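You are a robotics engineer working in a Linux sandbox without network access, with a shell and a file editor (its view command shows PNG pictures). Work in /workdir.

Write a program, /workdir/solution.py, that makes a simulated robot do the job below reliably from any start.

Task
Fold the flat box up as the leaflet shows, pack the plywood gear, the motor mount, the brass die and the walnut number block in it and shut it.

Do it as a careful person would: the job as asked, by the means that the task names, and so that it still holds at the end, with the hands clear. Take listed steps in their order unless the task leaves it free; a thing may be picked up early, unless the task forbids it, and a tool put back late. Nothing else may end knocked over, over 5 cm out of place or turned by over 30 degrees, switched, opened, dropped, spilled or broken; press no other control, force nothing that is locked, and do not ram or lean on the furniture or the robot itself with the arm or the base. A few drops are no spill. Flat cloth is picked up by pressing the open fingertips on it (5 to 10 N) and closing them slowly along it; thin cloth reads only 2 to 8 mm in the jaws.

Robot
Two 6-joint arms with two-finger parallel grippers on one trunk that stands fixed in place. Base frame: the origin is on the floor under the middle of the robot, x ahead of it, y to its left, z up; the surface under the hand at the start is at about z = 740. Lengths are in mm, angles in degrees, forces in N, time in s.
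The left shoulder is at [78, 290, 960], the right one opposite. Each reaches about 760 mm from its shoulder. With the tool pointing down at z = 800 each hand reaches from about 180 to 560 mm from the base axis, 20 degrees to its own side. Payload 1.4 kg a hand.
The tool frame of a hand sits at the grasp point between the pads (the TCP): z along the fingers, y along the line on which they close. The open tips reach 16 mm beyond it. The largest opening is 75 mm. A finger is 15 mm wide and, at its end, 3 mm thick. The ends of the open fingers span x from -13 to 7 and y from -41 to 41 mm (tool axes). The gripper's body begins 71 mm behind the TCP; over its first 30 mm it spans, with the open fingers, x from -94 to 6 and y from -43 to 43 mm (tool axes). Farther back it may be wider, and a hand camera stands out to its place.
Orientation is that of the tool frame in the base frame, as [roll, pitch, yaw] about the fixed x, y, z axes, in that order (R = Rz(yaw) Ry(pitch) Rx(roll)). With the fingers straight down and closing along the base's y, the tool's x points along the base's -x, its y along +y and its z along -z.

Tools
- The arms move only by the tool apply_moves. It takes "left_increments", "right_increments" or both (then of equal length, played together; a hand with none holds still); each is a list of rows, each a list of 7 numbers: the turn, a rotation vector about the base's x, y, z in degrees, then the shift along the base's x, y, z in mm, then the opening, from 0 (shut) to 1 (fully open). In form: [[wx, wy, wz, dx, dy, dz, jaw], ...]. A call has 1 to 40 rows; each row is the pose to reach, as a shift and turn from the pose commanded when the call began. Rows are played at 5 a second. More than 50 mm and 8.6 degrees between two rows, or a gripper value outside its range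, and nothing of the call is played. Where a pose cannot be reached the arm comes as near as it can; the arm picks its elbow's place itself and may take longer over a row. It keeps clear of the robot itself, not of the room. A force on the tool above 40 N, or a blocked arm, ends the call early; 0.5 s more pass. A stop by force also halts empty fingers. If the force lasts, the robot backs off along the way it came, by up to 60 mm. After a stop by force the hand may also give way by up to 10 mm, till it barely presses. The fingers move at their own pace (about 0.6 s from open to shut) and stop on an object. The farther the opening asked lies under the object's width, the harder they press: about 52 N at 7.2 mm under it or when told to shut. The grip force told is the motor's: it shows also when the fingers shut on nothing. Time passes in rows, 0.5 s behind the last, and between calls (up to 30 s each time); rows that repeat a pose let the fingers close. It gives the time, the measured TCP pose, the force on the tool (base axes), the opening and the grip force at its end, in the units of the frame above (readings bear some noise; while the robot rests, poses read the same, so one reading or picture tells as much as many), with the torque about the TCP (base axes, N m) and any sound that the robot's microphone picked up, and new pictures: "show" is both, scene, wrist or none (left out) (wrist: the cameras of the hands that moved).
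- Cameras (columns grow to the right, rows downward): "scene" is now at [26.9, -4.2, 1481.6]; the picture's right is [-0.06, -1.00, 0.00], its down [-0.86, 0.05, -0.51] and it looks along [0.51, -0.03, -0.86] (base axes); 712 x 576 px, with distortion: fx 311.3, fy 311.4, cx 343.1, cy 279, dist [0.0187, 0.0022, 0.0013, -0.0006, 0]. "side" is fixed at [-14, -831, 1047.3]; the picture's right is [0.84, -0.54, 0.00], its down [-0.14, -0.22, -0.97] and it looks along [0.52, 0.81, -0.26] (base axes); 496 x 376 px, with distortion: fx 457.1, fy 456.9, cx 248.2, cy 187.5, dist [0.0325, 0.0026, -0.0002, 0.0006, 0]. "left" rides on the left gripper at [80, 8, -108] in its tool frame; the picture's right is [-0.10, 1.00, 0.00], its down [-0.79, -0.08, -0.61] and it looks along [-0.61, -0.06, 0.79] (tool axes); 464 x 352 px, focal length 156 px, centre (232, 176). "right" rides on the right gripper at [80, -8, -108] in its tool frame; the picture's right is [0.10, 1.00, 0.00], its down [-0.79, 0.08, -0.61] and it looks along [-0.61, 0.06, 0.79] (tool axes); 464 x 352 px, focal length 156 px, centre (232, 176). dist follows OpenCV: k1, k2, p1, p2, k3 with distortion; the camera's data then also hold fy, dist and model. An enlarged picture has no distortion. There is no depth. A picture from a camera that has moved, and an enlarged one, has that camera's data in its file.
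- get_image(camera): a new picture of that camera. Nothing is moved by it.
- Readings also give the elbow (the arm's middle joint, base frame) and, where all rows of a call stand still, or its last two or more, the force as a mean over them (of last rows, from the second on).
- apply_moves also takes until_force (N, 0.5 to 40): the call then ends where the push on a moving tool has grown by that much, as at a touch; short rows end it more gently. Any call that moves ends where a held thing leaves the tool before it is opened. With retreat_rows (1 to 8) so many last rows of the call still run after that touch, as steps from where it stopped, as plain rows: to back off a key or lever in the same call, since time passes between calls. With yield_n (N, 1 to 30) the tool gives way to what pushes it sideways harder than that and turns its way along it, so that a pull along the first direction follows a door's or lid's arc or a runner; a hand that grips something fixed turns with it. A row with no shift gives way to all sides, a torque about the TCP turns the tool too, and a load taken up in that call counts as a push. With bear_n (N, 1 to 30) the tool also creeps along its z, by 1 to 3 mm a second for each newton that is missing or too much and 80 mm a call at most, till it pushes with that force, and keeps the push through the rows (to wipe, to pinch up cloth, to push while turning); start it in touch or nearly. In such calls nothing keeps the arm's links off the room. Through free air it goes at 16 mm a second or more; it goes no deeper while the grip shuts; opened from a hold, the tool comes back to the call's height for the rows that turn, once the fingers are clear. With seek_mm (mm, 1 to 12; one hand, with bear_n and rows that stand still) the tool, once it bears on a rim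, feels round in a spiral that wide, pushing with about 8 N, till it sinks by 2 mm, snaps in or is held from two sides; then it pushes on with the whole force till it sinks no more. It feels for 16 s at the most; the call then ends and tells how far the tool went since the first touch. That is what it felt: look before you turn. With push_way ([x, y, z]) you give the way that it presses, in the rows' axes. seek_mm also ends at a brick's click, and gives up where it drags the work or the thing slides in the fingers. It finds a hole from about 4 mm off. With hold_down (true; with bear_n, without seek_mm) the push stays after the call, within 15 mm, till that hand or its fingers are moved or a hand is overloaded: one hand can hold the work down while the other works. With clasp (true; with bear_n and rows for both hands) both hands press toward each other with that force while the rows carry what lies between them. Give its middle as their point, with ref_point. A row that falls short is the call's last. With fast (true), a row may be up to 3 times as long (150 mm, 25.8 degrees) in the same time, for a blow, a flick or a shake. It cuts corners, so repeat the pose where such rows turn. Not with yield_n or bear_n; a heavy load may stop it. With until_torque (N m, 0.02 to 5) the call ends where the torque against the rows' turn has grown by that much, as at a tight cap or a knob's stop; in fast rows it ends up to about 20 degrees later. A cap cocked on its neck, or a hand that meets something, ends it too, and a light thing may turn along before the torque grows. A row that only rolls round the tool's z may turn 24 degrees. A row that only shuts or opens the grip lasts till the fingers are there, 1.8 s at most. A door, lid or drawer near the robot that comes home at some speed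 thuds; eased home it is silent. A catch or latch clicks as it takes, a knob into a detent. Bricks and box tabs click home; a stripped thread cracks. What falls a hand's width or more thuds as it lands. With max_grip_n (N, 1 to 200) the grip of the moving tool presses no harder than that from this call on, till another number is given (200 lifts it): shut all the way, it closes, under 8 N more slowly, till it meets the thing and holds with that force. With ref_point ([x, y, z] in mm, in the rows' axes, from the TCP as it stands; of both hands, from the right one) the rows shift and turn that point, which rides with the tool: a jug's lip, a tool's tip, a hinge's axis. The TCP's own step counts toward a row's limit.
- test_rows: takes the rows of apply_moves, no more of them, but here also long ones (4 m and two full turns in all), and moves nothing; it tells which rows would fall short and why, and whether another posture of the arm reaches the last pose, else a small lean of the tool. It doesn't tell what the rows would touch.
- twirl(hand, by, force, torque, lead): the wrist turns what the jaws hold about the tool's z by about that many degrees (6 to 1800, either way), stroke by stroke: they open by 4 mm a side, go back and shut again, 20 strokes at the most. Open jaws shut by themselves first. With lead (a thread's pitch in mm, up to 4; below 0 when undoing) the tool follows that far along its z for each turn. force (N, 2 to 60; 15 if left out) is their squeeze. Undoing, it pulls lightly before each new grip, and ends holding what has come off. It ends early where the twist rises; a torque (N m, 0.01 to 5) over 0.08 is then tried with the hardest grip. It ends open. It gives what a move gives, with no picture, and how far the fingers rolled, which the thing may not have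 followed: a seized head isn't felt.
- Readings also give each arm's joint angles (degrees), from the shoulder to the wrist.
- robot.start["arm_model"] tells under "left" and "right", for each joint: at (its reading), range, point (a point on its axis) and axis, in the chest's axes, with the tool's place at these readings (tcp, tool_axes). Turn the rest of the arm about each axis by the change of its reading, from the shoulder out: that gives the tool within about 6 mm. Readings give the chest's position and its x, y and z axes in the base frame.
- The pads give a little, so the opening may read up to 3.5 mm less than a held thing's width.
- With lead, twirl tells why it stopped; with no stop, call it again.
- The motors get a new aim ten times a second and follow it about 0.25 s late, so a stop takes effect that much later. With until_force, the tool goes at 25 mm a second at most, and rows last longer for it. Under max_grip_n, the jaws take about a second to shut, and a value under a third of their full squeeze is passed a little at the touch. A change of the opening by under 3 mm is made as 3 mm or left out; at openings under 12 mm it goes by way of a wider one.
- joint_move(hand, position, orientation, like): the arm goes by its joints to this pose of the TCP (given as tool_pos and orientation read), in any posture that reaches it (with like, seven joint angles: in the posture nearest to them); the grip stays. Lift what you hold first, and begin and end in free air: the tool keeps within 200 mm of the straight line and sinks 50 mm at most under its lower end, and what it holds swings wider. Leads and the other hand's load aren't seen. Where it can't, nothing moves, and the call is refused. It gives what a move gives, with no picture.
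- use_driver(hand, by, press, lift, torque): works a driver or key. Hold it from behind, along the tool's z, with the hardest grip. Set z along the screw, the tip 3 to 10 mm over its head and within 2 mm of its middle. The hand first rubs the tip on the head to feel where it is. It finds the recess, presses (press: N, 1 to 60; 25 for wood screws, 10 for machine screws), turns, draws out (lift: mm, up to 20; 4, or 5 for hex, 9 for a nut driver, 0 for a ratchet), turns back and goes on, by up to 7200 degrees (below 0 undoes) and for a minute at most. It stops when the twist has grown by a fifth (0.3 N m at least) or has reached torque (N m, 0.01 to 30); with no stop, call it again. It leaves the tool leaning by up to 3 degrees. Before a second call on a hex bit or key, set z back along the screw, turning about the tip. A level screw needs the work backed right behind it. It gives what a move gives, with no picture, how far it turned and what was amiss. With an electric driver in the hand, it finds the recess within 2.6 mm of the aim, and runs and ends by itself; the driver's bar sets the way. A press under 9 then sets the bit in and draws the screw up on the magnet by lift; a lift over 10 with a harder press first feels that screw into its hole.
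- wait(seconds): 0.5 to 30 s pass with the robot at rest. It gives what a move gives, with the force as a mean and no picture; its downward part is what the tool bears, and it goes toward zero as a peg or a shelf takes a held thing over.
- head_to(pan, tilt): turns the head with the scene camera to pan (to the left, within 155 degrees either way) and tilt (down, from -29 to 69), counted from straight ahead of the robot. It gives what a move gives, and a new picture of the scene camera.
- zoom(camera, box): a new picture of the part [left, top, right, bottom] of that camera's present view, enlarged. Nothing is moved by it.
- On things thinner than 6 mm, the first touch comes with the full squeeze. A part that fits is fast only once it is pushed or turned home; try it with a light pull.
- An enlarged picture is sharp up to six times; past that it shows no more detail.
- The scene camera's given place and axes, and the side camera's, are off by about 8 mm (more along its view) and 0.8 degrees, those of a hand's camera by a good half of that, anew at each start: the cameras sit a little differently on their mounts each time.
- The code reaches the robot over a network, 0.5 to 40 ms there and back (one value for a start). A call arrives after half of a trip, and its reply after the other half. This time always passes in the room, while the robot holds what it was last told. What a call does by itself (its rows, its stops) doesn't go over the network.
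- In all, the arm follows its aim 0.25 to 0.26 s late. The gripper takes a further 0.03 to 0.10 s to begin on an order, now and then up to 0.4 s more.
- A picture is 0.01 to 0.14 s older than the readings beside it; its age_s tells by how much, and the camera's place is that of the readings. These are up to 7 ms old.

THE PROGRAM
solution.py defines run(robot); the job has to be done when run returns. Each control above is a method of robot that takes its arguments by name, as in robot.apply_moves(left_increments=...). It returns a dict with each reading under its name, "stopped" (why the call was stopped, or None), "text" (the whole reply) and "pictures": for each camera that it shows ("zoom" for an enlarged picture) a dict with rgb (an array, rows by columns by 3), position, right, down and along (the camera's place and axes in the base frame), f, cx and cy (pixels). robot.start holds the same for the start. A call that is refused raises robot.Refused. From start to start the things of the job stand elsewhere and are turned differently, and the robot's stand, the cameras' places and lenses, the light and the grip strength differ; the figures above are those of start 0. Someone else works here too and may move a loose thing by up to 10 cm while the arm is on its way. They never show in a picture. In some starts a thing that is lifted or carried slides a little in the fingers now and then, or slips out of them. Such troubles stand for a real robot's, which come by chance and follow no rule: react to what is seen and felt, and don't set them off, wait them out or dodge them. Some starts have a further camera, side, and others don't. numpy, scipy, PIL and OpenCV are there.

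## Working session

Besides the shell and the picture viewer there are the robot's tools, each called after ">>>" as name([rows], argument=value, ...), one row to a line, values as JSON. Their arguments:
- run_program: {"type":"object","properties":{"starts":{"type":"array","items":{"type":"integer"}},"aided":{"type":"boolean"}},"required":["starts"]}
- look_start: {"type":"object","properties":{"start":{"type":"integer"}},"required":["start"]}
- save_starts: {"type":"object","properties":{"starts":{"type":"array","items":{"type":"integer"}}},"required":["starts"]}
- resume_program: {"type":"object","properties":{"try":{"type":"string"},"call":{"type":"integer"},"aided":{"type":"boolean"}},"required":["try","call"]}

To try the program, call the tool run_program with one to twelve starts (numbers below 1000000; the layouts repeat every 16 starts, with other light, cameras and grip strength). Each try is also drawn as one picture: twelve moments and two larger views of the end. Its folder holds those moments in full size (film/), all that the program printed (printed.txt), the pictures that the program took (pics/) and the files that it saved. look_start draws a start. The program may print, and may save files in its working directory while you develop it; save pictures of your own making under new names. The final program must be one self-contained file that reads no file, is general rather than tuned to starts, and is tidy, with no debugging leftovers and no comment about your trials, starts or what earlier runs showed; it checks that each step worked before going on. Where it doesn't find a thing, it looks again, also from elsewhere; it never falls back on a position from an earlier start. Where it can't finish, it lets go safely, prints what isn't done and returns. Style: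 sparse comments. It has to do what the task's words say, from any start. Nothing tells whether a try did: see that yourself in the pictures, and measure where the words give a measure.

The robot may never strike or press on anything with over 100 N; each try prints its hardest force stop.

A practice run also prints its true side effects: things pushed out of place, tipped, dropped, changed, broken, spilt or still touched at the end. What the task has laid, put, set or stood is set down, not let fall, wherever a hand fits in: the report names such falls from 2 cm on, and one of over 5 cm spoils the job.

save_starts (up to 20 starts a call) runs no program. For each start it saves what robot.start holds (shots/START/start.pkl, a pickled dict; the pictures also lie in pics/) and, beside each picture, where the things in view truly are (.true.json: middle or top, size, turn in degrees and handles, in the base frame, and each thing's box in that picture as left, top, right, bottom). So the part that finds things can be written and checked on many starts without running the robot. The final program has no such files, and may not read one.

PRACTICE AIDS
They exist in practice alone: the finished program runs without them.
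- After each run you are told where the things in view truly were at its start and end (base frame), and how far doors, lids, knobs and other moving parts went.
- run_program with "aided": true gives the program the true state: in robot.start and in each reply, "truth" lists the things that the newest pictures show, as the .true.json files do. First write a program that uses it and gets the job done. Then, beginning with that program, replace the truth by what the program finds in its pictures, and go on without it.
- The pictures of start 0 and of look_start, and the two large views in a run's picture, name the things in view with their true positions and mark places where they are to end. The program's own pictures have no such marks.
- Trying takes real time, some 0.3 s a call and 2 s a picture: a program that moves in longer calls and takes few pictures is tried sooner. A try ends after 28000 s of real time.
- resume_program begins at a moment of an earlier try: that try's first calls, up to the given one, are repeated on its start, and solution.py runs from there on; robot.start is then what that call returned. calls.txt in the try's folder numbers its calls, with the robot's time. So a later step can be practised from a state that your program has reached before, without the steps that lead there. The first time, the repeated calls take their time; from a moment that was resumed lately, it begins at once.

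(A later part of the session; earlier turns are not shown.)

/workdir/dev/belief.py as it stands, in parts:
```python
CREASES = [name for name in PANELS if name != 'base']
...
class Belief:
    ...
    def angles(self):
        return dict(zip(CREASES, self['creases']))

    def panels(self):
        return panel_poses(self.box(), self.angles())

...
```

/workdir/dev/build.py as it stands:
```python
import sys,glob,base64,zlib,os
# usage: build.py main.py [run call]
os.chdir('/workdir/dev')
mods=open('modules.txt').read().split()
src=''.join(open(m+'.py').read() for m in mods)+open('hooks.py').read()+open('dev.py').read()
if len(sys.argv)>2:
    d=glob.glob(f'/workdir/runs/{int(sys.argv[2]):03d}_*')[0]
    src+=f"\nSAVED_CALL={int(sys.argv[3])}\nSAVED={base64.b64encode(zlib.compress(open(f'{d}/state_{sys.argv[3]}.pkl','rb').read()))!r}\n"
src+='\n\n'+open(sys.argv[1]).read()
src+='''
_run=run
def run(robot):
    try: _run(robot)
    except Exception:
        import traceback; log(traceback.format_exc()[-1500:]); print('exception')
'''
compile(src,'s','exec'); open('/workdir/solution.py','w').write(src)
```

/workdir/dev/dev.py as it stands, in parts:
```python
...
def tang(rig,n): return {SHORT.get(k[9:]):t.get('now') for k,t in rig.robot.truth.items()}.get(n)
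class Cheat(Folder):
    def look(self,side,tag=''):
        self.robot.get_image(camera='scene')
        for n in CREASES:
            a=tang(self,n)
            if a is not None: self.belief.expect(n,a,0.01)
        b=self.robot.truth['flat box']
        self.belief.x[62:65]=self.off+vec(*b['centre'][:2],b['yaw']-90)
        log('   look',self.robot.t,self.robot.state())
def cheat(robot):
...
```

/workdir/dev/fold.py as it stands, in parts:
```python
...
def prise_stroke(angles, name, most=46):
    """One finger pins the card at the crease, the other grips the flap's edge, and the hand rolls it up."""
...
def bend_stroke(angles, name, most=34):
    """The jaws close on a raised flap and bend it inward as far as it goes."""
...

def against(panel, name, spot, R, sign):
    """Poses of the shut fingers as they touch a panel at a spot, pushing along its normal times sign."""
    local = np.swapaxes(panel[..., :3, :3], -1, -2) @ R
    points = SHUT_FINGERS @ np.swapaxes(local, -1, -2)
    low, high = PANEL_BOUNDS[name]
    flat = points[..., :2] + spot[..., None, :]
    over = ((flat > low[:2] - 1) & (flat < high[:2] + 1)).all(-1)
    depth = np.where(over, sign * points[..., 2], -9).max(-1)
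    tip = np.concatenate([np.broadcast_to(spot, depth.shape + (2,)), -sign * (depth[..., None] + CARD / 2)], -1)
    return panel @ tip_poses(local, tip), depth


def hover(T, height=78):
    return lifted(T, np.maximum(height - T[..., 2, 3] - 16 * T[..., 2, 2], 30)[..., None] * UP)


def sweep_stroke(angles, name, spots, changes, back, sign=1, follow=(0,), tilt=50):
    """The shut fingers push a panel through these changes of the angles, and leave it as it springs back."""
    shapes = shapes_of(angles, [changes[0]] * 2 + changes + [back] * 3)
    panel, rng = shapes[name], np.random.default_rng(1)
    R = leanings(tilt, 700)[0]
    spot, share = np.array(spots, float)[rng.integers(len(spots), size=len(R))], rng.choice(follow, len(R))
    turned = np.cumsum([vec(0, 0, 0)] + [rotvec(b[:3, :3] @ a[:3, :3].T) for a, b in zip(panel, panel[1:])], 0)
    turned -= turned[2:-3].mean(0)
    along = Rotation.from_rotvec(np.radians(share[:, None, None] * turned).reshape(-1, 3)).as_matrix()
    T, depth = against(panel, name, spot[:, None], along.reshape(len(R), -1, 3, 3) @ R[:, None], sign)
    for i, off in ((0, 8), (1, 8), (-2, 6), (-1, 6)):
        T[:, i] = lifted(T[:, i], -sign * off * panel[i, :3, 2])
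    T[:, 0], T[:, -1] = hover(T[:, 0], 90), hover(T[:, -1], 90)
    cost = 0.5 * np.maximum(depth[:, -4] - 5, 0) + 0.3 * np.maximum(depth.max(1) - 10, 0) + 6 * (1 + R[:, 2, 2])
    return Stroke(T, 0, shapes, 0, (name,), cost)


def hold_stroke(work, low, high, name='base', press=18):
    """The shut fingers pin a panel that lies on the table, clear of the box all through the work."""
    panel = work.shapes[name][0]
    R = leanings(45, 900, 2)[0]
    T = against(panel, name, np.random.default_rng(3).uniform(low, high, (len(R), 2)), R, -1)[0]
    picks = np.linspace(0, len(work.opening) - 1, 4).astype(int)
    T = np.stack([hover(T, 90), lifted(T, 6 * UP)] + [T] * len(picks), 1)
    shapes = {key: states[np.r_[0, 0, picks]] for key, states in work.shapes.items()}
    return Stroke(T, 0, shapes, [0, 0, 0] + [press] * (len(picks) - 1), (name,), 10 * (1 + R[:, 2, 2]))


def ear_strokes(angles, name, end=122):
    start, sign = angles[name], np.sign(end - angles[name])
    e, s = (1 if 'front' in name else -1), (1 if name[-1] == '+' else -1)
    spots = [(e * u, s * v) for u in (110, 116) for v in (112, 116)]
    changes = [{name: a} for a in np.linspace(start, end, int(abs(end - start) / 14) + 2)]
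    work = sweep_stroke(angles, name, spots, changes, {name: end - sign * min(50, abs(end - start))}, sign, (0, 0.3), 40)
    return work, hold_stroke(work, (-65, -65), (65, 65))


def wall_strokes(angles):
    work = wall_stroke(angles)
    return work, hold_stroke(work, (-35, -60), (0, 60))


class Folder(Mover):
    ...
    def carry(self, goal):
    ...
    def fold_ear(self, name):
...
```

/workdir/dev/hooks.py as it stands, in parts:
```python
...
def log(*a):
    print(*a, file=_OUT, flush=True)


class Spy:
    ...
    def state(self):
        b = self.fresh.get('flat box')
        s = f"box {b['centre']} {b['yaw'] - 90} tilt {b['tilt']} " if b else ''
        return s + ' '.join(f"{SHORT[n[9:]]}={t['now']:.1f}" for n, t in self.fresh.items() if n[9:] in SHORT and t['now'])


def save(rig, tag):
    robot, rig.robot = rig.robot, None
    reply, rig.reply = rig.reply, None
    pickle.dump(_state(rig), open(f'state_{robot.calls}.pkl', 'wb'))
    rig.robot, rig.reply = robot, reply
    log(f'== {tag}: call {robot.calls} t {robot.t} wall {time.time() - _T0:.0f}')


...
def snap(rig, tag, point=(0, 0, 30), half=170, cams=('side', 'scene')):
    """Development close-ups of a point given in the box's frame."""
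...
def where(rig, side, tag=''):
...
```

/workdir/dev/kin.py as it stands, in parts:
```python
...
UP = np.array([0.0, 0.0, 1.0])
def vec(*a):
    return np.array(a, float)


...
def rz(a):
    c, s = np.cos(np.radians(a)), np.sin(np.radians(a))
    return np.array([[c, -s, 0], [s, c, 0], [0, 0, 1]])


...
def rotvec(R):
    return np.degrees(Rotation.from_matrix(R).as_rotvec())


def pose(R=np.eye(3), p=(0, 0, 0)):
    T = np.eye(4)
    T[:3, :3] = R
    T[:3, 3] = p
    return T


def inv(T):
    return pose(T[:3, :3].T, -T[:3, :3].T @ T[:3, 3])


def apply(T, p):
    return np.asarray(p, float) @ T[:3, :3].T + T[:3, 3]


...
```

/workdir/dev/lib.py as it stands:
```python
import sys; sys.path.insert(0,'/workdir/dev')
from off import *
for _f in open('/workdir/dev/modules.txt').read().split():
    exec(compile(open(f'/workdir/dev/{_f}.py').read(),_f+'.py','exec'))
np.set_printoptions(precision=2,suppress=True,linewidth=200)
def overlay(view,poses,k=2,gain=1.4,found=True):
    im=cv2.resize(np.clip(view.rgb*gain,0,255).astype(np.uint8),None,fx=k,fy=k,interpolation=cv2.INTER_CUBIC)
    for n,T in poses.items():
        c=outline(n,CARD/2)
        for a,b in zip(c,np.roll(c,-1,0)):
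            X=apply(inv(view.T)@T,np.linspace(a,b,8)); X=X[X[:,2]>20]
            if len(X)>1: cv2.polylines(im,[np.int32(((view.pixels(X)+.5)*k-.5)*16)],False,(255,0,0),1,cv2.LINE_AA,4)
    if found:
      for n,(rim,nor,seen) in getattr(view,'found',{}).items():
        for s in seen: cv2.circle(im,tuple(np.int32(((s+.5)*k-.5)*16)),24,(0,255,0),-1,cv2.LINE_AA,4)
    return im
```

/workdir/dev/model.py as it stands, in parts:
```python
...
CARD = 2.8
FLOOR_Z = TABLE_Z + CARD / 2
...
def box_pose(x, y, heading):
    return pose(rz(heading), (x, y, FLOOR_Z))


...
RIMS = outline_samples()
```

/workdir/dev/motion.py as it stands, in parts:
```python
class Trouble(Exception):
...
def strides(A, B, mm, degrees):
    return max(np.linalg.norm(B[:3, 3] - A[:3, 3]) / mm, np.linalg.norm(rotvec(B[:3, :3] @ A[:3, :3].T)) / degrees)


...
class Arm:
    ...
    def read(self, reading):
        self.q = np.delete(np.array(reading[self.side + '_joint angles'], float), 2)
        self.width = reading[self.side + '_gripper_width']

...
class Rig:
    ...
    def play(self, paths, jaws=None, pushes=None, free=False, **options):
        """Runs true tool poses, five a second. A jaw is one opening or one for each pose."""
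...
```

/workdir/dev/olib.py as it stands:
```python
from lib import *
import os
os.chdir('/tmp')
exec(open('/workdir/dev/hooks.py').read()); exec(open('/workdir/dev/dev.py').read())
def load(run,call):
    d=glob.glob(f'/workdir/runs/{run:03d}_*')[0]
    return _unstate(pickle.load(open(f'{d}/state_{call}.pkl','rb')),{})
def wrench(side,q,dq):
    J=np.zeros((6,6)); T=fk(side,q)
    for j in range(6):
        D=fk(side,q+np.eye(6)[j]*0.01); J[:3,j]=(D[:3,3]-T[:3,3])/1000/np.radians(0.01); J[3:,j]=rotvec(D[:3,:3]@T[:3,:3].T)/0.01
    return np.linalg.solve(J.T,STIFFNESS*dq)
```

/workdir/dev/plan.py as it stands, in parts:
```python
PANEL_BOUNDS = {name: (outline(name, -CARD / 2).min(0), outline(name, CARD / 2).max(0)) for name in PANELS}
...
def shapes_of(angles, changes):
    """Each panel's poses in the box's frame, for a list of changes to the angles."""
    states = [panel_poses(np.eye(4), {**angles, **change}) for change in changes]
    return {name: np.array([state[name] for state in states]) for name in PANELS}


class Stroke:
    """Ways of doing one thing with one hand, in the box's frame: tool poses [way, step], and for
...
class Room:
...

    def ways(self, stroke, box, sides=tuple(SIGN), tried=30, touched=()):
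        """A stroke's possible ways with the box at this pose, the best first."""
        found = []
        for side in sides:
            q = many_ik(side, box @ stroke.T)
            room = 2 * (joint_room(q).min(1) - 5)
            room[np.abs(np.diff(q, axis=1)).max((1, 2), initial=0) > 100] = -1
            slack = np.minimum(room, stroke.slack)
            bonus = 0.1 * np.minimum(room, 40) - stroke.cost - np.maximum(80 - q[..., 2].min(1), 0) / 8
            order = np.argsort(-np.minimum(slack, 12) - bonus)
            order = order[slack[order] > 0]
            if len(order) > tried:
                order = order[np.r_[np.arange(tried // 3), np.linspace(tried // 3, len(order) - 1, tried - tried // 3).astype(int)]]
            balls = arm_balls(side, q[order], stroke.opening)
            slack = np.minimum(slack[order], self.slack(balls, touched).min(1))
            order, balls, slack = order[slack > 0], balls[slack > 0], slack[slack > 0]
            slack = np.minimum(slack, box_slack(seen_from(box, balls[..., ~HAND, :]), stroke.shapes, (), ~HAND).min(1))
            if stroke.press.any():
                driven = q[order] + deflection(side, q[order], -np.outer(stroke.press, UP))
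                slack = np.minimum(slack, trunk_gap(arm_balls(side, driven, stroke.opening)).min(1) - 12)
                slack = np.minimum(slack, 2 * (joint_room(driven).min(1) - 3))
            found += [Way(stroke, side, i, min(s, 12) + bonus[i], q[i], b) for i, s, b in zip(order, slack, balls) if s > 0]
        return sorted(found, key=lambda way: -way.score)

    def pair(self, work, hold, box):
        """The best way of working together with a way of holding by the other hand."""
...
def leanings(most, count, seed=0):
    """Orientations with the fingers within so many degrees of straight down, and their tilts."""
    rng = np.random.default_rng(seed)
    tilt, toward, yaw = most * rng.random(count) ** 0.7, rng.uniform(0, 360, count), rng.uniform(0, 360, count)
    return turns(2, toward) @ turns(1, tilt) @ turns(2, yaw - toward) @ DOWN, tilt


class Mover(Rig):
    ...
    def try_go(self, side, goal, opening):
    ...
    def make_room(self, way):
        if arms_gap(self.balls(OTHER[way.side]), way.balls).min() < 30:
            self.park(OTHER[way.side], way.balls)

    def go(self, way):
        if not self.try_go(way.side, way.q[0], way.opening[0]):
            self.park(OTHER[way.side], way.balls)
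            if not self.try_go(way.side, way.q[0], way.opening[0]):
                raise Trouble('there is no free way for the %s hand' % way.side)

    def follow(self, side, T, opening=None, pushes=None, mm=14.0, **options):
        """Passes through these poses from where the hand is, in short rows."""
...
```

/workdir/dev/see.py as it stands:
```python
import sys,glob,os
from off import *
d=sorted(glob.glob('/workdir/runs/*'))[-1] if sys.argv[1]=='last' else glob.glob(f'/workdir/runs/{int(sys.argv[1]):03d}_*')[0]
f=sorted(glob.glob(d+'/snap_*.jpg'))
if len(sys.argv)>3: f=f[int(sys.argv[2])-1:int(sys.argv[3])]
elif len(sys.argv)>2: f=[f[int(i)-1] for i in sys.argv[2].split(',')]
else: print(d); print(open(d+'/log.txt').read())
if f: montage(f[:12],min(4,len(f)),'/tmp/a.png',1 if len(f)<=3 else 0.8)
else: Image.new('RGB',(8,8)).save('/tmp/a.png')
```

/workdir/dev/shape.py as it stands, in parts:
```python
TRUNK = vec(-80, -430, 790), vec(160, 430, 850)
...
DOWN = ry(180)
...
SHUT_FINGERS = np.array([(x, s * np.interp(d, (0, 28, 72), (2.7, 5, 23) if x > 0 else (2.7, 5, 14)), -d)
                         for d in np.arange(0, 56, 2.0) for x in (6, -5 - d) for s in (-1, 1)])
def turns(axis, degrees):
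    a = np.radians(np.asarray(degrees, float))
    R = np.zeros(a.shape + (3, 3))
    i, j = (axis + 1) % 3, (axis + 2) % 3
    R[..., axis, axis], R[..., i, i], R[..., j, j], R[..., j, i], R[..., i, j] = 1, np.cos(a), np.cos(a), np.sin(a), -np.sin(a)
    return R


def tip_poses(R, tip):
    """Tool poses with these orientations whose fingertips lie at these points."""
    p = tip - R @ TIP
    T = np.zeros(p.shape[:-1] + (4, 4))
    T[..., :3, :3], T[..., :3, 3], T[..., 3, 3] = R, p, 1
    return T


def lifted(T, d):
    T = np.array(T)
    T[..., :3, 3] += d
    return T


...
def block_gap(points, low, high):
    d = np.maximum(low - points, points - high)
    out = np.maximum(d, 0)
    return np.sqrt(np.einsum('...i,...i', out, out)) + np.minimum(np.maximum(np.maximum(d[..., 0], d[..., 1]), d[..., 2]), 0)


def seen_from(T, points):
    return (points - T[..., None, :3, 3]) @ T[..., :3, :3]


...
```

```bash
cd /workdir/dev; python3 see.py last
```

```text
/workdir/runs/030_start14
   look 135.5 box [318.0, -145.0, 741.0] 34.0 tilt 0 side-=23.3 front=0.4
   look 137.6 box [318.0, -145.0, 741.0] 34.0 tilt 0 side-=23.3 front=0.4
      prised True tips [-1.6  2.5] [26.7 31.4] grip 10.0 w 40.5 F [ 0.2  1.9 16.1] M [-2.4  0.6 -0.2] 76.2
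   look 145.5 box [317.0, -144.0, 741.0] 34.0 tilt 0 side-=36.6 front=0.3 back=0.1 lid=-0.1
   look 147.2 box [317.0, -144.0, 741.0] 34.0 tilt 0 side-=36.6 front=0.3 back=0.1 lid=-0.1
      bent tips [-3.5  4.8] [-1.9  6. ] grip 55.3 w 2.0 F [-1.6 -4.1 10.8] M [-1.1  1.6 -0.8] 124.5
   look 163.6 box [317.0, -146.0, 741.0] 35.0 tilt 0 side-=73.3 front=0.5 side+=0.2
== side-: call 132 t 163.6 wall 41
   look 164.8 box [317.0, -146.0, 741.0] 35.0 tilt 0 side-=73.3 front=0.5 side+=0.2 front_ear+=0.5
   look 171.0 box [374.0, -190.0, 741.0] 47.0 tilt 0 side-=73.4 front=0.3 side+=0.1 wing-=0.3
== carried: call 138 t 171.0 wall 53
   look 173.7 box [374.0, -190.0, 741.0] 47.0 tilt 0 side+=0.1 front_ear+=0.4 back_ear+=0.1 front=0.3 side-=73.4
      prised False tips [3.3 0.3] [29.5 27.9] grip 0.1 w 38.1 F [-1.2  2.1 13.3] M [-1.1  0.4 -0.1] 10.8
   look 181.8 box [373.0, -192.0, 741.0] 47.0 tilt 0 side+=10.8 front_ear+=0.4 back_ear+=0.2 front=0.2 side-=73.1
   look 183.8 box [373.0, -192.0, 741.0] 47.0 tilt 0 side+=10.8 front_ear+=0.4 back_ear+=0.2 front=0.2 side-=73.1
      prised True tips [1.9 0.9] [33.6 34.1] grip 10.0 w 45.9 F [ 1.2  3.1 15.1] M [-3.   1.6 -0.5] 61.1
   look 191.8 box [372.0, -191.0, 742.0] 47.0 tilt 0 side+=28.1 front_ear+=0.4 back_ear+=0.2 front=0.1 side-=73.0
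   look 193.7 box [372.0, -191.0, 742.0] 47.0 tilt 0 side+=28.1 front_ear+=0.4 back_ear+=0.2 front=0.1 side-=73.0
      prised False tips [-1.7  0.8] [22.1 24.7] grip 0.1 w 33.7 F [-0.6  1.5 15.1] M [-2.4  0.8 -0.3] 95.1
   look 201.7 box [369.0, -189.0, 741.0] 47.0 tilt 0 side+=48.5 front_ear+=0.4 back_ear+=0.2 back=0.1 side-=73.0
   look 203.4 box [369.0, -189.0, 741.0] 47.0 tilt 0 side+=48.5 front_ear+=0.4 back_ear+=0.2 back=0.1 side-=73.0
      bent tips [-4.   4.3] [-2.3  5.4] grip 54.7 w 2.0 F [ 2.4 -3.1  3.7] M [-0.8  2.1  1.9] 123.7
   look 220.0 box [369.0, -190.0, 741.0] 47.0 tilt 0 side+=72.4 front_ear+=0.3 back_ear+=0.2 front=0.2 top=-0.1 side-=72.7
   [1] sides side: box [369.0, -190.0, 741.0] 47.0 tilt 0 side+=72.4 front_ear+=0.3 back_ear+=0.2 front=0.2 top=-0.1 side-=72.7
== sides: call 168 t 220.0 wall 136
   look 224.9 box [369.0, -190.0, 741.0] 47.0 tilt 0 side-=72.7 front=0.2 side+=72.4 top=-0.1 back_ear+=0.2 front_ear+=0.3
   look 230.3 box [369.0, -190.0, 741.0] 47.0 tilt 0 side-=72.7 front_ear+=0.3 back=0.1 front=0.2 side+=72.4 top=-0.1 back_ear+=0.2
   * ear box [369.0, -190.0, 741.0] 47.0 tilt 0 front_ear+=105.4 side-=72.7 side+=69.5 front=0.2 top=-0.1 back=0.1 back_ear+=0.2
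   look 242.1 box [369.0, -190.0, 741.0] 47.0 tilt 0 front_ear+=58.8 side-=72.7 front=0.2 top=-0.1 side+=68.6 back=0.1 back_ear+=0.2
   [2] front_ear+ side: box [369.0, -190.0, 741.0] 47.0 tilt 0 front_ear+=58.8 side-=72.7 front=0.2 top=-0.1 side+=68.6 back=0.1 back_ear+=0.2
== front_ear+: call 180 t 242.1 wall 174
   look 253.7 box [369.0, -190.0, 741.0] 47.0 tilt 0 side+=68.6 back_ear+=0.2 back=0.1 front_ear+=58.8 side-=72.7 front=0.2 top=-0.1 lid=-0.1
   look 259.3 box [369.0, -190.0, 741.0] 47.0 tilt 0 side+=68.6 back_ear+=0.2 back=0.2 front_ear+=58.8 side-=72.7 front=0.2 top=-0.1
   * ear box [369.0, -190.0, 741.0] 47.0 tilt 0 side+=68.6 front_ear-=15.5 back_ear+=0.2 side-=96.9 back=0.3 front=-0.1 front_ear+=58.8
   look 271.7 box [369.0, -190.0, 742.0] 47.0 tilt 0 front_ear-=3.4 side+=68.6 back_ear+=0.2 side-=73.3 back=0.3 front_ear+=58.8
   [3] front_ear- side: box [369.0, -190.0, 742.0] 47.0 tilt 0 front_ear-=3.4 side+=68.6 back_ear+=0.2 side-=73.3 back=0.3 front_ear+=58.8
== front_ear-: call 193 t 271.7 wall 218
   look 279.1 box [369.0, -190.0, 742.0] 47.0 tilt 0 front_ear+=58.8 front_ear-=3.4 side+=68.6 side-=73.3 back=0.3 back_ear+=0.2
   look 287.3 box [370.0, -191.0, 741.0] 47.0 tilt 0 front=0.1 front_ear+=58.8 side+=68.6 front_ear-=3.4 side-=73.3 wing-=0.3
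   * ear box [370.0, -191.0, 741.0] 47.0 tilt 0 back_ear-=120.7 front=0.1 front_ear+=58.7 side-=75.8 side+=68.6 front_ear-=3.4 wing-=0.3
   look 300.1 box [370.0, -192.0, 742.0] 47.0 tilt 0 back_ear-=67.8 front_ear+=58.7 front=0.1 side-=72.0 front_ear-=3.4 side+=68.6 wing-=0.3
   [4] back_ear- side: box [370.0, -192.0, 742.0] 47.0 tilt 0 back_ear-=67.8 front_ear+=58.7 front=0.1 side-=72.0 front_ear-=3.4 side+=68.6 wing-=0.3
== back_ear-: call 206 t 300.1 wall 263
Traceback (most recent call last):
  File "solution.py", line 1363, in run
    try: _run(robot)
         ~~~~^^^^^^^
  File "solution.py", line 1357, in run
    rig.fold_ear(n)
    ~~~~~~~~~~~~^^^
  File "solution.py", line 1182, in fold_ear
    way, holder = self.pin(*ear_strokes(self.belief.angles(), name))
                  ~~~~~~~~^^^^^^^^^^^^^^^^^^^^^^^^^^^^^^^^^^^^^^^^^^
  File "solution.py", line 1170, in pin
    raise Trouble('no way to hold and fold')
<run_path>.Trouble: no way to hold and fold
```

View /tmp/a.png

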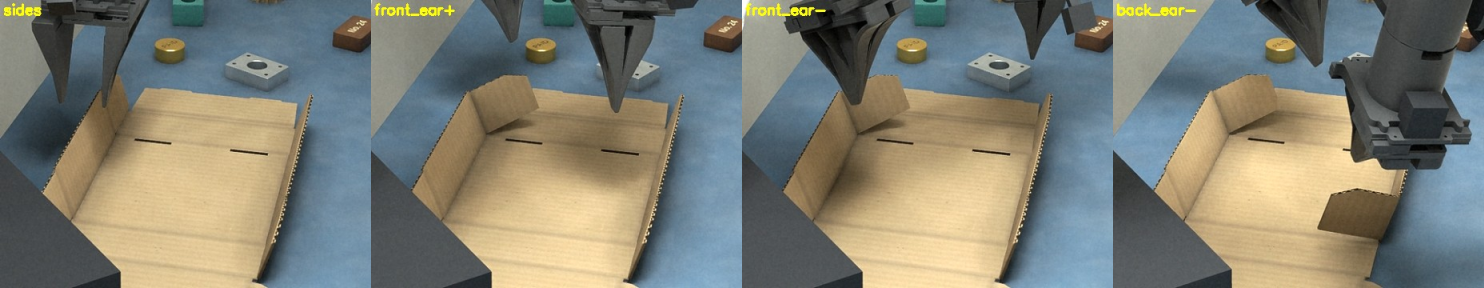

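View /workdir/runs/030_start14/film.png

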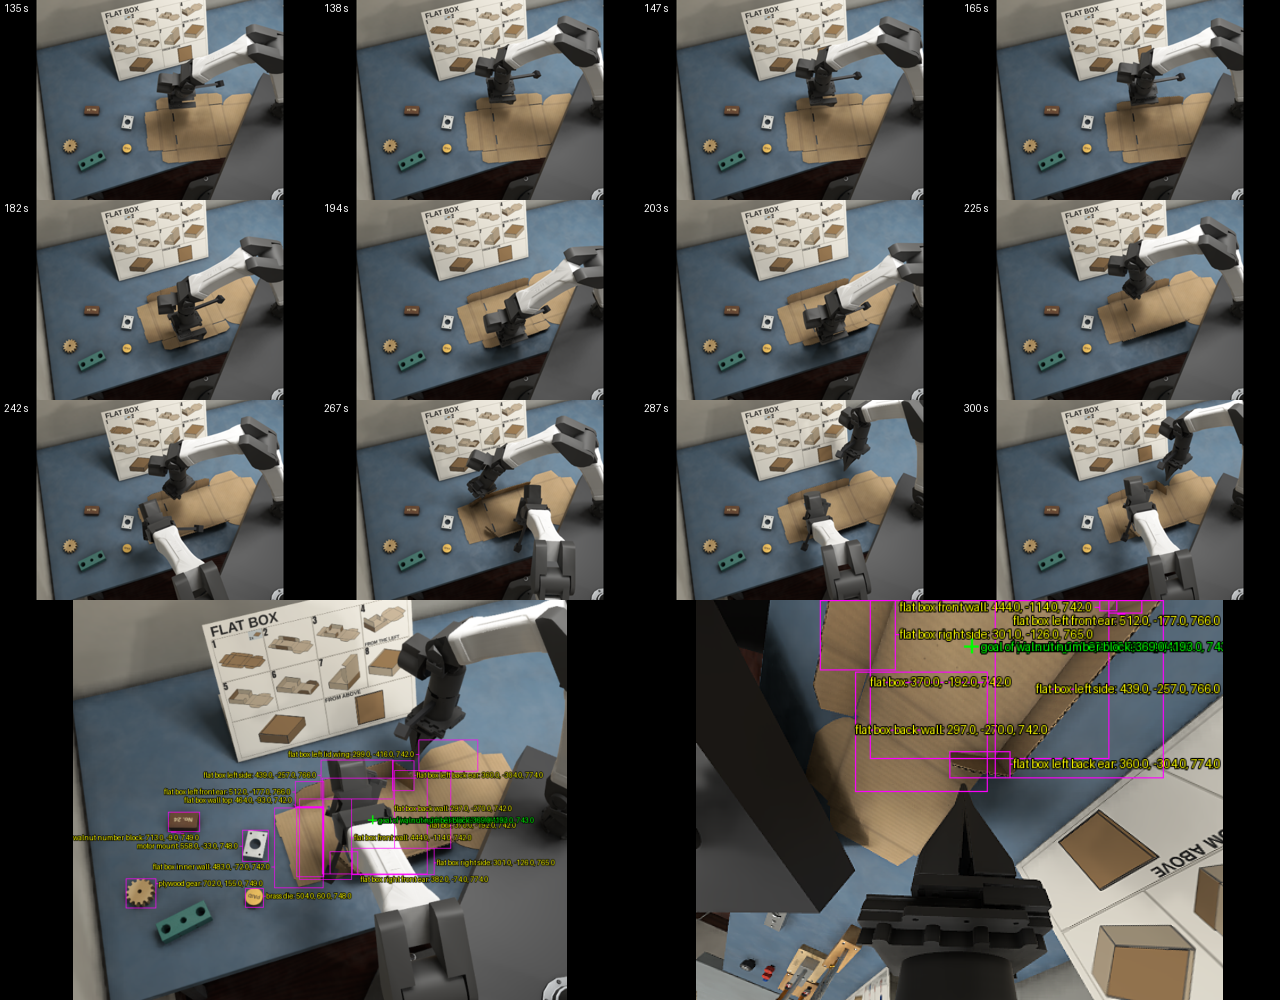

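```bash
cd /workdir/dev; python3 - <<'E'
s=open('fold.py').read()
a=s.index('def against'); b=s.index('def hover')
s=s[:a]+'''def against(panel, name, spot, R, sign):
    """Poses of the shut fingers as they touch a panel with their tips over a spot, pushing along its normal
    times sign; and where on the panel they touch."""
    local = np.swapaxes(panel[..., :3, :3], -1, -2) @ R
    points = SHUT_FINGERS @ np.swapaxes(local, -1, -2)
    low, high = PANEL_BOUNDS[name]
    flat = points[..., :2] + spot[..., None, :]
    depth = np.where(((flat > low[:2] - 1) & (flat < high[:2] + 1)).all(-1), sign * points[..., 2], -9)
    share = np.exp(depth - depth.max(-1, keepdims=True))
    tip = np.concatenate([np.broadcast_to(spot, depth.shape[:-1] + (2,)), -sign * (depth.max(-1, keepdims=True) + CARD / 2)], -1)
    return panel @ tip_poses(local, tip), (flat * share[..., None]).sum(-2) / share.sum(-1)[..., None]


'''+s[b:]
a=s.index('def sweep_stroke'); b=s.index('def hold_stroke')
s=s[:a]+'''def sweep_stroke(angles, name, spots, changes, back, badness, follow=(0,), tilt=50):
    """The shut fingers push a panel from behind through these changes of the angles, and leave it as it springs back."""
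    shapes = shapes_of(angles, [changes[0]] * 2 + changes + [back] * 3)
    panel, rng = shapes[name], np.random.default_rng(1)
    R = leanings(tilt, 1000)[0]
    spot, share = np.array(spots, float)[rng.integers(len(spots), size=len(R))], rng.choice(follow, len(R))
    turned = np.cumsum([vec(0, 0, 0)] + [rotvec(b[:3, :3] @ a[:3, :3].T) for a, b in zip(panel, panel[1:])], 0)
    turned -= turned[2:-3].mean(0)
    along = Rotation.from_rotvec(np.radians(share[:, None, None] * turned).reshape(-1, 3)).as_matrix()
    T, touch = against(panel, name, spot[:, None], along.reshape(len(R), -1, 3, 3) @ R[:, None], 1)
    for i, off in ((0, 8), (1, 8), (-2, 6), (-1, 6)):
        T[:, i] = lifted(T[:, i], -off * panel[i, :3, 2])
    T[:, 0], T[:, -1] = hover(T[:, 0], 90), hover(T[:, -1], 90)
    cost = badness(touch[:, 2:-3]) + 6 * (1 + R[:, 2, 2])
    return Stroke(T[cost < 20], 0, shapes, 0, (name,), cost[cost < 20])


'''+s[b:]
a=s.index('def ear_strokes'); b=s.index('def wall_strokes')
s=s[:a]+'''def ear_strokes(angles, name):
    """An ear is pushed low and far from its crease, or its side wall gives way first."""
    e, s = (1 if 'front' in name else -1), (1 if name[-1] == '+' else -1)
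    spots = [(e * u, s * v) for u in (120, 126) for v in (96, 100)]
    steps = np.linspace(angles[name], 136, int((136 - angles[name]) / 14) + 2)

    def badness(touch):
        lever, height = np.abs(touch[..., 0]) - 78.5, np.abs(touch[..., 1]) - 86.5
        lean = (np.minimum(steps - angles[name], 45) * np.cos(np.radians(steps)) * height / lever).max(1)
        return np.maximum(lean - 8, 0) ** 2 / 4 + np.maximum(40 - lever.min(1), 0) / 2

    work = sweep_stroke(angles, name, spots, [{name: a} for a in steps], {name: 70}, badness, (0, 0.25, 0.5), 40)
    return work, hold_stroke(work, (-65, -65), (65, 65))


'''+s[b:]
open('fold.py','w').write(s)
s=open('plan.py').read()
s=s.replace('''    def ways(self, stroke''','''    def box_gap(self, panels):
        """How far the box stays from the trunk and from what stands round it."""
        points = np.concatenate([apply(T, RIMS[name][0][::3]) for name, T in panels.items()])
        gaps = [block_gap(seen_from(T, points), low, high).min() for T, low, high in self.blocks.values()]
        return min(gaps + [block_gap(points, *TRUNK).min()])

    def ways(self, stroke''')
open('plan.py','w').write(s)
E
cat > t3.py <<'E'
from olib import *
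import time
rig=load(30,168); room=rig.room
A=dict.fromkeys(CREASES,0.0); A['side+']=A['side-']=73
ops={}; sh={}
for n in ('front_ear+','front_ear-','back_ear+','back_ear-'):
    ops[n]=ear_strokes(A,n); sh[n]=dict(A); A[n]=70; print(n,len(ops[n][0].T),np.sort(ops[n][0].cost)[::20])
ops['pin']=prise_stroke(A,'inner'); A['top']=A['inner']=25
ops['wall']=wall_strokes(A); print(len(ops['wall'][0].T),len(ops['wall'][1].T))
A.update(top=90,inner=90,front=90,**{'side+':90,'side-':90,'front_ear+':90,'front_ear-':90})
for n in ('wing+','wing-','flap'):
    ops['p'+n]=prise_stroke({**A,n:22},n); ops['b'+n]=bend_stroke({**A,n:36},n); A[n]=73
for p in [(370,-192,47),(390,-200,47),(385,-190,55),(380,-150,60),(370,-110,70),(375,-90,78),(385,-80,80),(390,-50,82)]:
    B=box_pose(*p); out=[]; t0=time.time()
    for k,o in ops.items():
        st=o[0] if isinstance(o,tuple) else o
        g=min(room.box_gap({n:B@T[i] for n,T in st.shapes.items()}) for i in (0,-1))
        if isinstance(o,tuple):
            b=room.pair(*o,B); out.append(f'{k}:{b[0]:.0f}{b[1].side[0]}' if b else k+':--')
        else:
            w=room.ways(o,B); out.append(f'{k}:{w[0].score:.0f}{w[0].side[0]}' if w else k+':--')
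        if g<10: out[-1]+=f'({g:.0f})'
    print(p,' '.join(out),round(time.time()-t0,1))
E
python3 t3.py
```

```text
front_ear+ 144 [ 0.3  1.2  2.6  4.2  6.4 10.9 13.8 18. ]
front_ear- 117 [ 0.3  2.1  3.4  6.  10.2 16. ]
back_ear+ 114 [ 0.2  1.6  2.8  5.7  8.1 13.2]
back_ear- 99 [ 0.2  1.9  5.2  8.3 12.3]
36 328
(370, -192, 47) front_ear+:31l front_ear-:-- back_ear+:-- back_ear-:21r pin:3r wall:-- pwing+:-- bwing+:--(7) pwing-:--(8) bwing-:--(8) pflap:--(8) bflap:--(8) 0.5
(390, -200, 47) front_ear+:29l front_ear-:-- back_ear+:-- back_ear-:17r pin:1r wall:-- pwing+:-- bwing+:--(7) pwing-:--(8) bwing-:--(8) pflap:--(8) bflap:--(8) 0.5
(385, -190, 55) front_ear+:31l(10) front_ear-:--(10) back_ear+:--(10) back_ear-:20r(10) pin:3r(10) wall:4l pwing+:-- bwing+:--(9) pwing-:-1r(8) bwing-:--(8) pflap:--(8) bflap:--(8) 0.5
(380, -150, 60) front_ear+:31l(-1) front_ear-:--(-1) back_ear+:--(-1) back_ear-:23r(-1) pin:1r(-1) wall:8l pwing+:-- bwing+:-- pwing-:5r bwing-:8r pflap:-- bflap:-- 0.8
(370, -110, 70) front_ear+:31l(-1) front_ear-:--(-1) back_ear+:--(-1) back_ear-:26r(-1) pin:2l(-1) wall:10l pwing+:-- bwing+:-- pwing-:14r bwing-:15r pflap:-- bflap:5r 1.3
(375, -90, 78) front_ear+:31l(-1) front_ear-:26l(-1) back_ear+:--(-1) back_ear-:26r(-1) pin:2l(-1) wall:12l(7) pwing+:2r bwing+:6r pwing-:15r bwing-:16r pflap:10r bflap:11r 1.4
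(385, -80, 80) front_ear+:31l(-1) front_ear-:11l(-1) back_ear+:11r(-1) back_ear-:25r(-1) pin:3l(-6) wall:12l(0) pwing+:10r bwing+:15r pwing-:16r bwing-:16r pflap:15r bflap:15r 1.6
(390, -50, 82) front_ear+:31l(-4) front_ear-:--(-4) back_ear+:10r(-1) back_ear-:26r(-1) pin:5l(-1) wall:16l(-1) pwing+:14r bwing+:16r pwing-:16r bwing-:16r pflap:15r bflap:15r 1.5
```

```bash
cd /workdir/dev; python3 - <<'E'
s=open('fold.py').read()
s=s.replace("for u in (120, 126) for v in (96, 100)]","for u in (120, 126) for v in (98, 106, 114)]")
s=s.replace("lean = (np.minimum(steps - angles[name], 45) * np.cos(np.radians(steps)) * height / lever).max(1)","lean = ((0.45 * steps + 5) * np.cos(np.radians(steps)) * height / lever).max(1)")
s=s.replace("np.maximum(lean - 8, 0) ** 2 / 4 + np.maximum(40 - lever.min(1), 0) / 2","np.maximum(lean - 8, 0) ** 2 / 8 + np.maximum(38 - lever.min(1), 0) / 2")
open('fold.py','w').write(s)
E
python3 t3.py
```

```text
front_ear+ 499 [ 0.   0.6  0.9  1.1  1.3  1.7  2.2  2.8  3.5  4.   4.6  5.3  6.2  6.8  7.7  8.5  9.4 10.  10.7 11.5 12.8 13.9 15.1 16.6 18.3]
front_ear- 464 [ 0.1  0.7  1.   1.2  1.4  2.2  2.8  3.5  4.2  4.9  5.6  6.3  7.   7.7  8.2  9.  10.2 11.  11.8 13.4 14.4 15.7 17.9 19.7]
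back_ear+ 480 [ 0.2  0.6  0.8  1.1  1.5  2.2  2.5  3.1  3.5  4.2  5.   5.8  6.5  7.3  8.4  9.1  9.9 10.9 11.9 13.1 14.  15.4 16.5 17.9]
back_ear- 445 [ 0.   0.6  0.9  1.3  1.8  2.7  3.3  3.9  4.7  5.6  6.4  7.   7.5  8.4  9.2 10.  10.7 11.8 12.8 14.5 16.4 18.1 19.6]
36 328
(370, -192, 47) front_ear+:31l front_ear-:9r back_ear+:-- back_ear-:23r pin:3r wall:-- pwing+:-- bwing+:--(7) pwing-:--(8) bwing-:--(8) pflap:--(8) bflap:--(8) 1.3
(390, -200, 47) front_ear+:30l front_ear-:-3r back_ear+:-- back_ear-:22r pin:1r wall:-- pwing+:-- bwing+:--(7) pwing-:--(8) bwing-:--(8) pflap:--(8) bflap:--(8) 1.3
(385, -190, 55) front_ear+:31l(10) front_ear-:7r(10) back_ear+:7r(10) back_ear-:21r(10) pin:3r(10) wall:4l pwing+:-- bwing+:--(9) pwing-:-1r(8) bwing-:--(8) pflap:--(8) bflap:--(8) 1.5
(380, -150, 60) front_ear+:31l(-1) front_ear-:5r(-1) back_ear+:13r(-1) back_ear-:27r(-1) pin:1r(-1) wall:8l pwing+:-- bwing+:-- pwing-:5r bwing-:8r pflap:-- bflap:-- 1.9
(370, -110, 70) front_ear+:31l(-1) front_ear-:12l(-1) back_ear+:-8r(-1) back_ear-:29r(-1) pin:2l(-1) wall:10l pwing+:-- bwing+:-- pwing-:14r bwing-:15r pflap:-- bflap:5r 1.4
(375, -90, 78) front_ear+:31l(-1) front_ear-:28l(-1) back_ear+:24r(-1) back_ear-:30r(-1) pin:2l(-1) wall:12l(7) pwing+:2r bwing+:6r pwing-:15r bwing-:16r pflap:10r bflap:11r 1.7
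(385, -80, 80) front_ear+:31l(-1) front_ear-:29l(-1) back_ear+:24r(-1) back_ear-:30r(-1) pin:3l(-6) wall:12l(0) pwing+:10r bwing+:15r pwing-:16r bwing-:16r pflap:15r bflap:15r 2.1
(390, -50, 82) front_ear+:31l(-4) front_ear-:12l(-4) back_ear+:23r(-1) back_ear-:30r(-1) pin:5l(-1) wall:16l(-1) pwing+:14r bwing+:16r pwing-:16r bwing-:16r pflap:15r bflap:15r 2.1
```

```bash
cd /workdir/dev; cat > pack.py <<'E'


PARTS = {'plywood gear': vec(51, 51, 18), 'motor mount': vec(56, 40, 16), 'brass die': vec(34, 34, 16),
         'walnut number block': vec(58, 36, 18)}


def grasps(name):
    """Tool poses in the frame of a part's underside, with the width that the jaws meet."""
    size = PARTS[name]
    yaws = np.arange(0, 360, 15) if size[0] == size[1] else np.arange(0, 360, 90)
    yaw, pitch = (a.ravel() for a in np.meshgrid(yaws, (0, -12, 12, -24, 24, -35, 35, -45, 45)))
    T = lifted(tip_poses(turns(2, yaw) @ turns(1, pitch) @ DOWN, 0), np.outer(10 + 3 * np.abs(np.sin(np.radians(pitch))), UP))
    return T @ pose(p=(0, 0, 7)), np.where(yaw % 180 == 0, size[1], size[0]), np.abs(pitch) / 5


def transfer_strokes(angles, name, source, targets, cost=0.0):
    """Takes a part from one pose to any of some others, all in the box's frame."""
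    G, widths, costs = grasps(name)
    strokes = []
    for width in set(widths):
        some = widths == width
        pick = np.broadcast_to(source @ G[some], (len(targets), some.sum(), 4, 4)).reshape(-1, 4, 4)
        place = lifted(targets[:, None] @ G[some], 0.5 * UP).reshape(-1, 4, 4)
        T = np.stack([hover(pick, 70), pick, pick, hover(pick, 70), hover(place, 85), hover(place, 30), place, place,
                      hover(place, 30), hover(place, 85)], 1)
        wide, loose = min(width + 22, 75), width + 10
        strokes.append(Stroke(T, [wide] * 2 + [width] * 5 + [loose] * 3, shapes_of(angles, [{}]), 0, ('base',),
                              (np.reshape(cost, (-1, 1)) + costs[some] + width / 20 + np.zeros((len(targets), 1))).ravel()))
    return strokes


def drag_stroke(angles, source, shifts, press, touched=()):
    """The shut fingers press on a point and draw it along the table."""
    R = leanings(72, 1500, 4)[0]
    low = (SHUT_FINGERS[:8] @ np.swapaxes(R, -1, -2))[..., 2].min(1)
    T = tip_poses(R, source - low[:, None] * UP)
    shift = shifts[np.arange(len(T)) % len(shifts)]
    end = lifted(T, shift)
    T = np.stack([lifted(T, 45 * UP), lifted(T, 5 * UP), T, T, lifted(T, shift / 2), end, end, lifted(end, 45 * UP)], 1)
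    return Stroke(T, 0, shapes_of(angles, [{}]), [0, 0, 0, press, press, press, 0, 0], touched, 5 * (1 + R[:, 2, 2]))


class Packer(Folder):
    def part_pose(self, name):
        return self.room.blocks[name][0]

    def set_part(self, name, T):
        self.room.blocks[name] = T, PARTS[name] * (-0.5, -0.5, 0), PARTS[name] * (0.5, 0.5, 1)

    def transfer_ways(self, name, targets, cost=0.0):
        box = self.belief.box()
        strokes = transfer_strokes(self.belief.angles(), name, inv(box) @ self.part_pose(name), inv(box) @ targets, cost)
        return sorted((way for stroke in strokes for way in self.room.ways(stroke, box, touched=(name,))), key=lambda way: -way.score)

    def transfer(self, name, way, packing):
        side, box = way.side, self.belief.box()
        grasp = inv(self.part_pose(name)) @ box @ way.T[1]
        self.make_room(way)
        self.go(way)
        self.look(side)
        pick = self.part_pose(name) @ grasp
        self.follow(side, [lifted(pick, 25 * UP), pick, pick], way.opening[0])
        self.play({side: [pick] * 4}, {side: 0}, max_grip_n=200)
        log('grip', self.arms[side].width, way.opening[2])
        self.follow(side, hover(pick, FLOOR_Z + 70))
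        self.room.blocks.pop(name)
        if not self.try_go(side, way.q[4], 0):
            raise Trouble('no way')
        self.look(side)
        log('grip', self.arms[side].width, way.opening[2])
        T = (self.belief.box() if packing else box) @ way.T
        self.follow(side, T[[5, 6, 6]])
        self.play({side: [T[7]] * 4}, {side: way.opening[7] / 75})
        self.follow(side, T[8:])
        self.set_part(name, T[6] @ inv(grasp))
        self.look(side)

    def drag(self, name, shift):
        box = self.belief.box()
        top = apply(inv(box) @ self.part_pose(name), PARTS[name] * UP)
        stroke = drag_stroke(self.belief.angles(), top, np.array([shift]) @ box[:3, :3], 8)
        way = self.room.ways(stroke, box, touched=(name,))[0]
        self.make_room(way)
        self.go(way)
        log('drag', way.side, way.q[2], way.T[2][2, 2])
        self.follow(way.side, box @ way.T, 0, way.pushes, mm=10)
        self.look(way.side)
E
echo "kin shape model vision belief motion plan fold pack" > modules.txt
python3 - <<'E'
s=open('dev.py').read()
s=s.replace("class Cheat(Folder)","class Cheat(Packer)")
s=s.replace("        log('   look',self.robot.t,self.robot.state())","""        for n,t in self.robot.fresh.items():
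            if n in PARTS and n in self.room.blocks:
                T=pose(rz(t['yaw']),vec(*t['centre'])-PARTS[n]*UP/2+(*self.off[:2],0))
                if strides(T,self.part_pose(n),1.5,3)>1: log('      ',n,t['centre'],t['yaw'],t.get('tilt'),t['size'])
                self.set_part(n,T)
        log('   look',self.robot.t,self.robot.state())""")
open('dev.py','w').write(s)
E
cat > e7.py <<'E'
def run(robot):
    rig=cheat(robot); rig.look('right')
    def spots(x,y): return np.array([pose(rz(a),(x,y,740)) for a in range(0,360,30)])
    rig.drag('walnut number block',vec(-35,-45,0))
    rig.drag('plywood gear',vec(0,-60,0))
    rig.drag('motor mount',vec(0,-40,0))
    rig.drag('brass die',vec(30,0,0))
    save(rig,'dragged')
    for n,p in (('motor mount',(600,-130)),('brass die',(615,30))):
        rig.transfer(n,rig.transfer_ways(n,spots(*p))[0],False)
    save(rig,'cleared')
    rig.carry(box_pose(392,-90,79))
    save(rig,'carried')
    for n in ('front_ear+','front_ear-','back_ear-','back_ear+'):
        rig.fold_ear(n)
        snap(rig,n,cams=('side',))
        save(rig,n)
E
python3 build.py e7.py 30 168
```

```text
(no output)
```

>>> resume_program(try="030_start14", call=168, aided=true)

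```text
start 14: the program ran to its end; ended at 431 s after 93 calls; force stops 0; side effects: none; picture: runs/031_start14/film.png
truly, at the start (base frame, mm): flat box middle [325.0, -154.0, 741.0], turned 123.0 degrees; plywood gear middle [702.0, 155.0, 749.0], turned 101.0 degrees; flat box inside top [324.0, -155.0, 743.0], turned 123.0 degrees; motor mount middle [558.0, -33.0, 748.0], turned 109.0 degrees; brass die middle [504.0, 60.0, 748.0], turned 18.0 degrees; walnut number block middle [713.0, -9.0, 749.0], turned 27.0 degrees; flat box right side middle [264.0, -60.0, 741.0], turned to -0.0 degrees (shut 90.0, open 0.0); flat box back wall middle [236.0, -213.0, 741.0], turned to -0.0 degrees (shut 90.0, open 0.0); flat box front wall middle [415.0, -96.0, 741.0], turned to -0.0 degrees (shut 90.0, open 0.0); flat box right back ear middle [175.0, -119.0, 741.0], turned to 0.0 degrees (shut 90.0, open 0.0); flat box right front ear middle [354.0, -2.0, 741.0], turned to -0.0 degrees (shut 90.0, open 0.0); flat box left side middle [387.0, -248.0, 741.0], turned to 0.0 degrees (shut 90.0, open 0.0); flat box wall top middle [439.0, -80.0, 741.0], turned to -0.0 degrees (shut 90.0, open 0.0); flat box inner wall middle [463.0, -64.0, 741.0], turned to -0.0 degrees (shut 90.0, open 0.0); flat box left back ear middle [297.0, -306.0, 741.0], turned to 0.0 degrees (shut 90.0, open 0.0); flat box left front ear middle [477.0, -189.0, 741.0], turned to -0.0 degrees (shut 90.0, open 0.0)
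truly, at the end (base frame, mm): flat box middle [394.0, -90.0, 742.0], turned 170.0 degrees; plywood gear middle [701.0, 121.0, 765.0], turned 148.0 degrees; flat box inside top [394.0, -91.0, 743.0], turned 170.0 degrees; motor mount middle [596.0, -128.0, 748.0], turned 90.0 degrees; brass die middle [614.0, 34.0, 748.0], turned 3.0 degrees; walnut number block middle [684.0, -36.0, 749.0], turned 27.0 degrees; flat box right back ear middle [309.0, -161.0, 776.0], turned to 75.4 degrees (shut 90.0, open 0.0); flat box left front ear middle [478.0, -18.0, 776.0], turned to 74.3 degrees (shut 90.0, open 0.0); flat box right front ear middle [341.0, 8.0, 776.0], turned to 74.3 degrees (shut 90.0, open 0.0); flat box front wall middle [413.0, 16.0, 742.0], turned to 0.1 degrees (shut 90.0, open 0.0); flat box back wall middle [374.0, -195.0, 742.0], turned to -0.0 degrees (shut 90.0, open 0.0); flat box left side middle [488.0, -107.0, 765.0], turned to 68.0 degrees (shut 90.0, open 0.0); flat box wall top middle [419.0, 44.0, 742.0], turned to -0.1 degrees (shut 90.0, open 0.0); flat box right side middle [299.0, -72.0, 765.0], turned to 67.9 degrees (shut 90.0, open 0.0); flat box left back ear middle [448.0, -187.0, 775.0], turned to 75.5 degrees (shut 90.0, open 0.0); flat box inner wall middle [424.0, 72.0, 742.0], turned to -0.0 degrees (shut 90.0, open 0.0)
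truly, parts that move: flat box right side turns from 90 (shut) to 0 (open) degrees: -0 at the start, -0 to 123.8 on the way, 67.9 at the end; flat box back wall turns from 90 (shut) to 0 (open) degrees: -0 at the start, -0 to 0.2 on the way, -0 at the end; flat box front wall turns from 90 (shut) to 0 (open) degrees: -0 at the start, -0 to 0.5 on the way, 0.1 at the end; flat box right back ear turns from 90 (shut) to 0 (open) degrees: 0 at the start, 0 to 133.8 on the way, 75.4 at the end; flat box right front ear turns from 90 (shut) to 0 (open) degrees: -0 at the start, -0 to 131.6 on the way, 74.3 at the end; flat box left side turns from 90 (shut) to 0 (open) degrees: 0 at the start, 0 to 124.9 on the way, 68 at the end; flat box wall top turns from 90 (shut) to 0 (open) degrees: -0 at the start, -0.1 to -0 on the way, -0.1 at the end; flat box inner wall turns from 90 (shut) to 0 (open) degrees: -0 at the start, -0 to -0 on the way, -0 at the end
```

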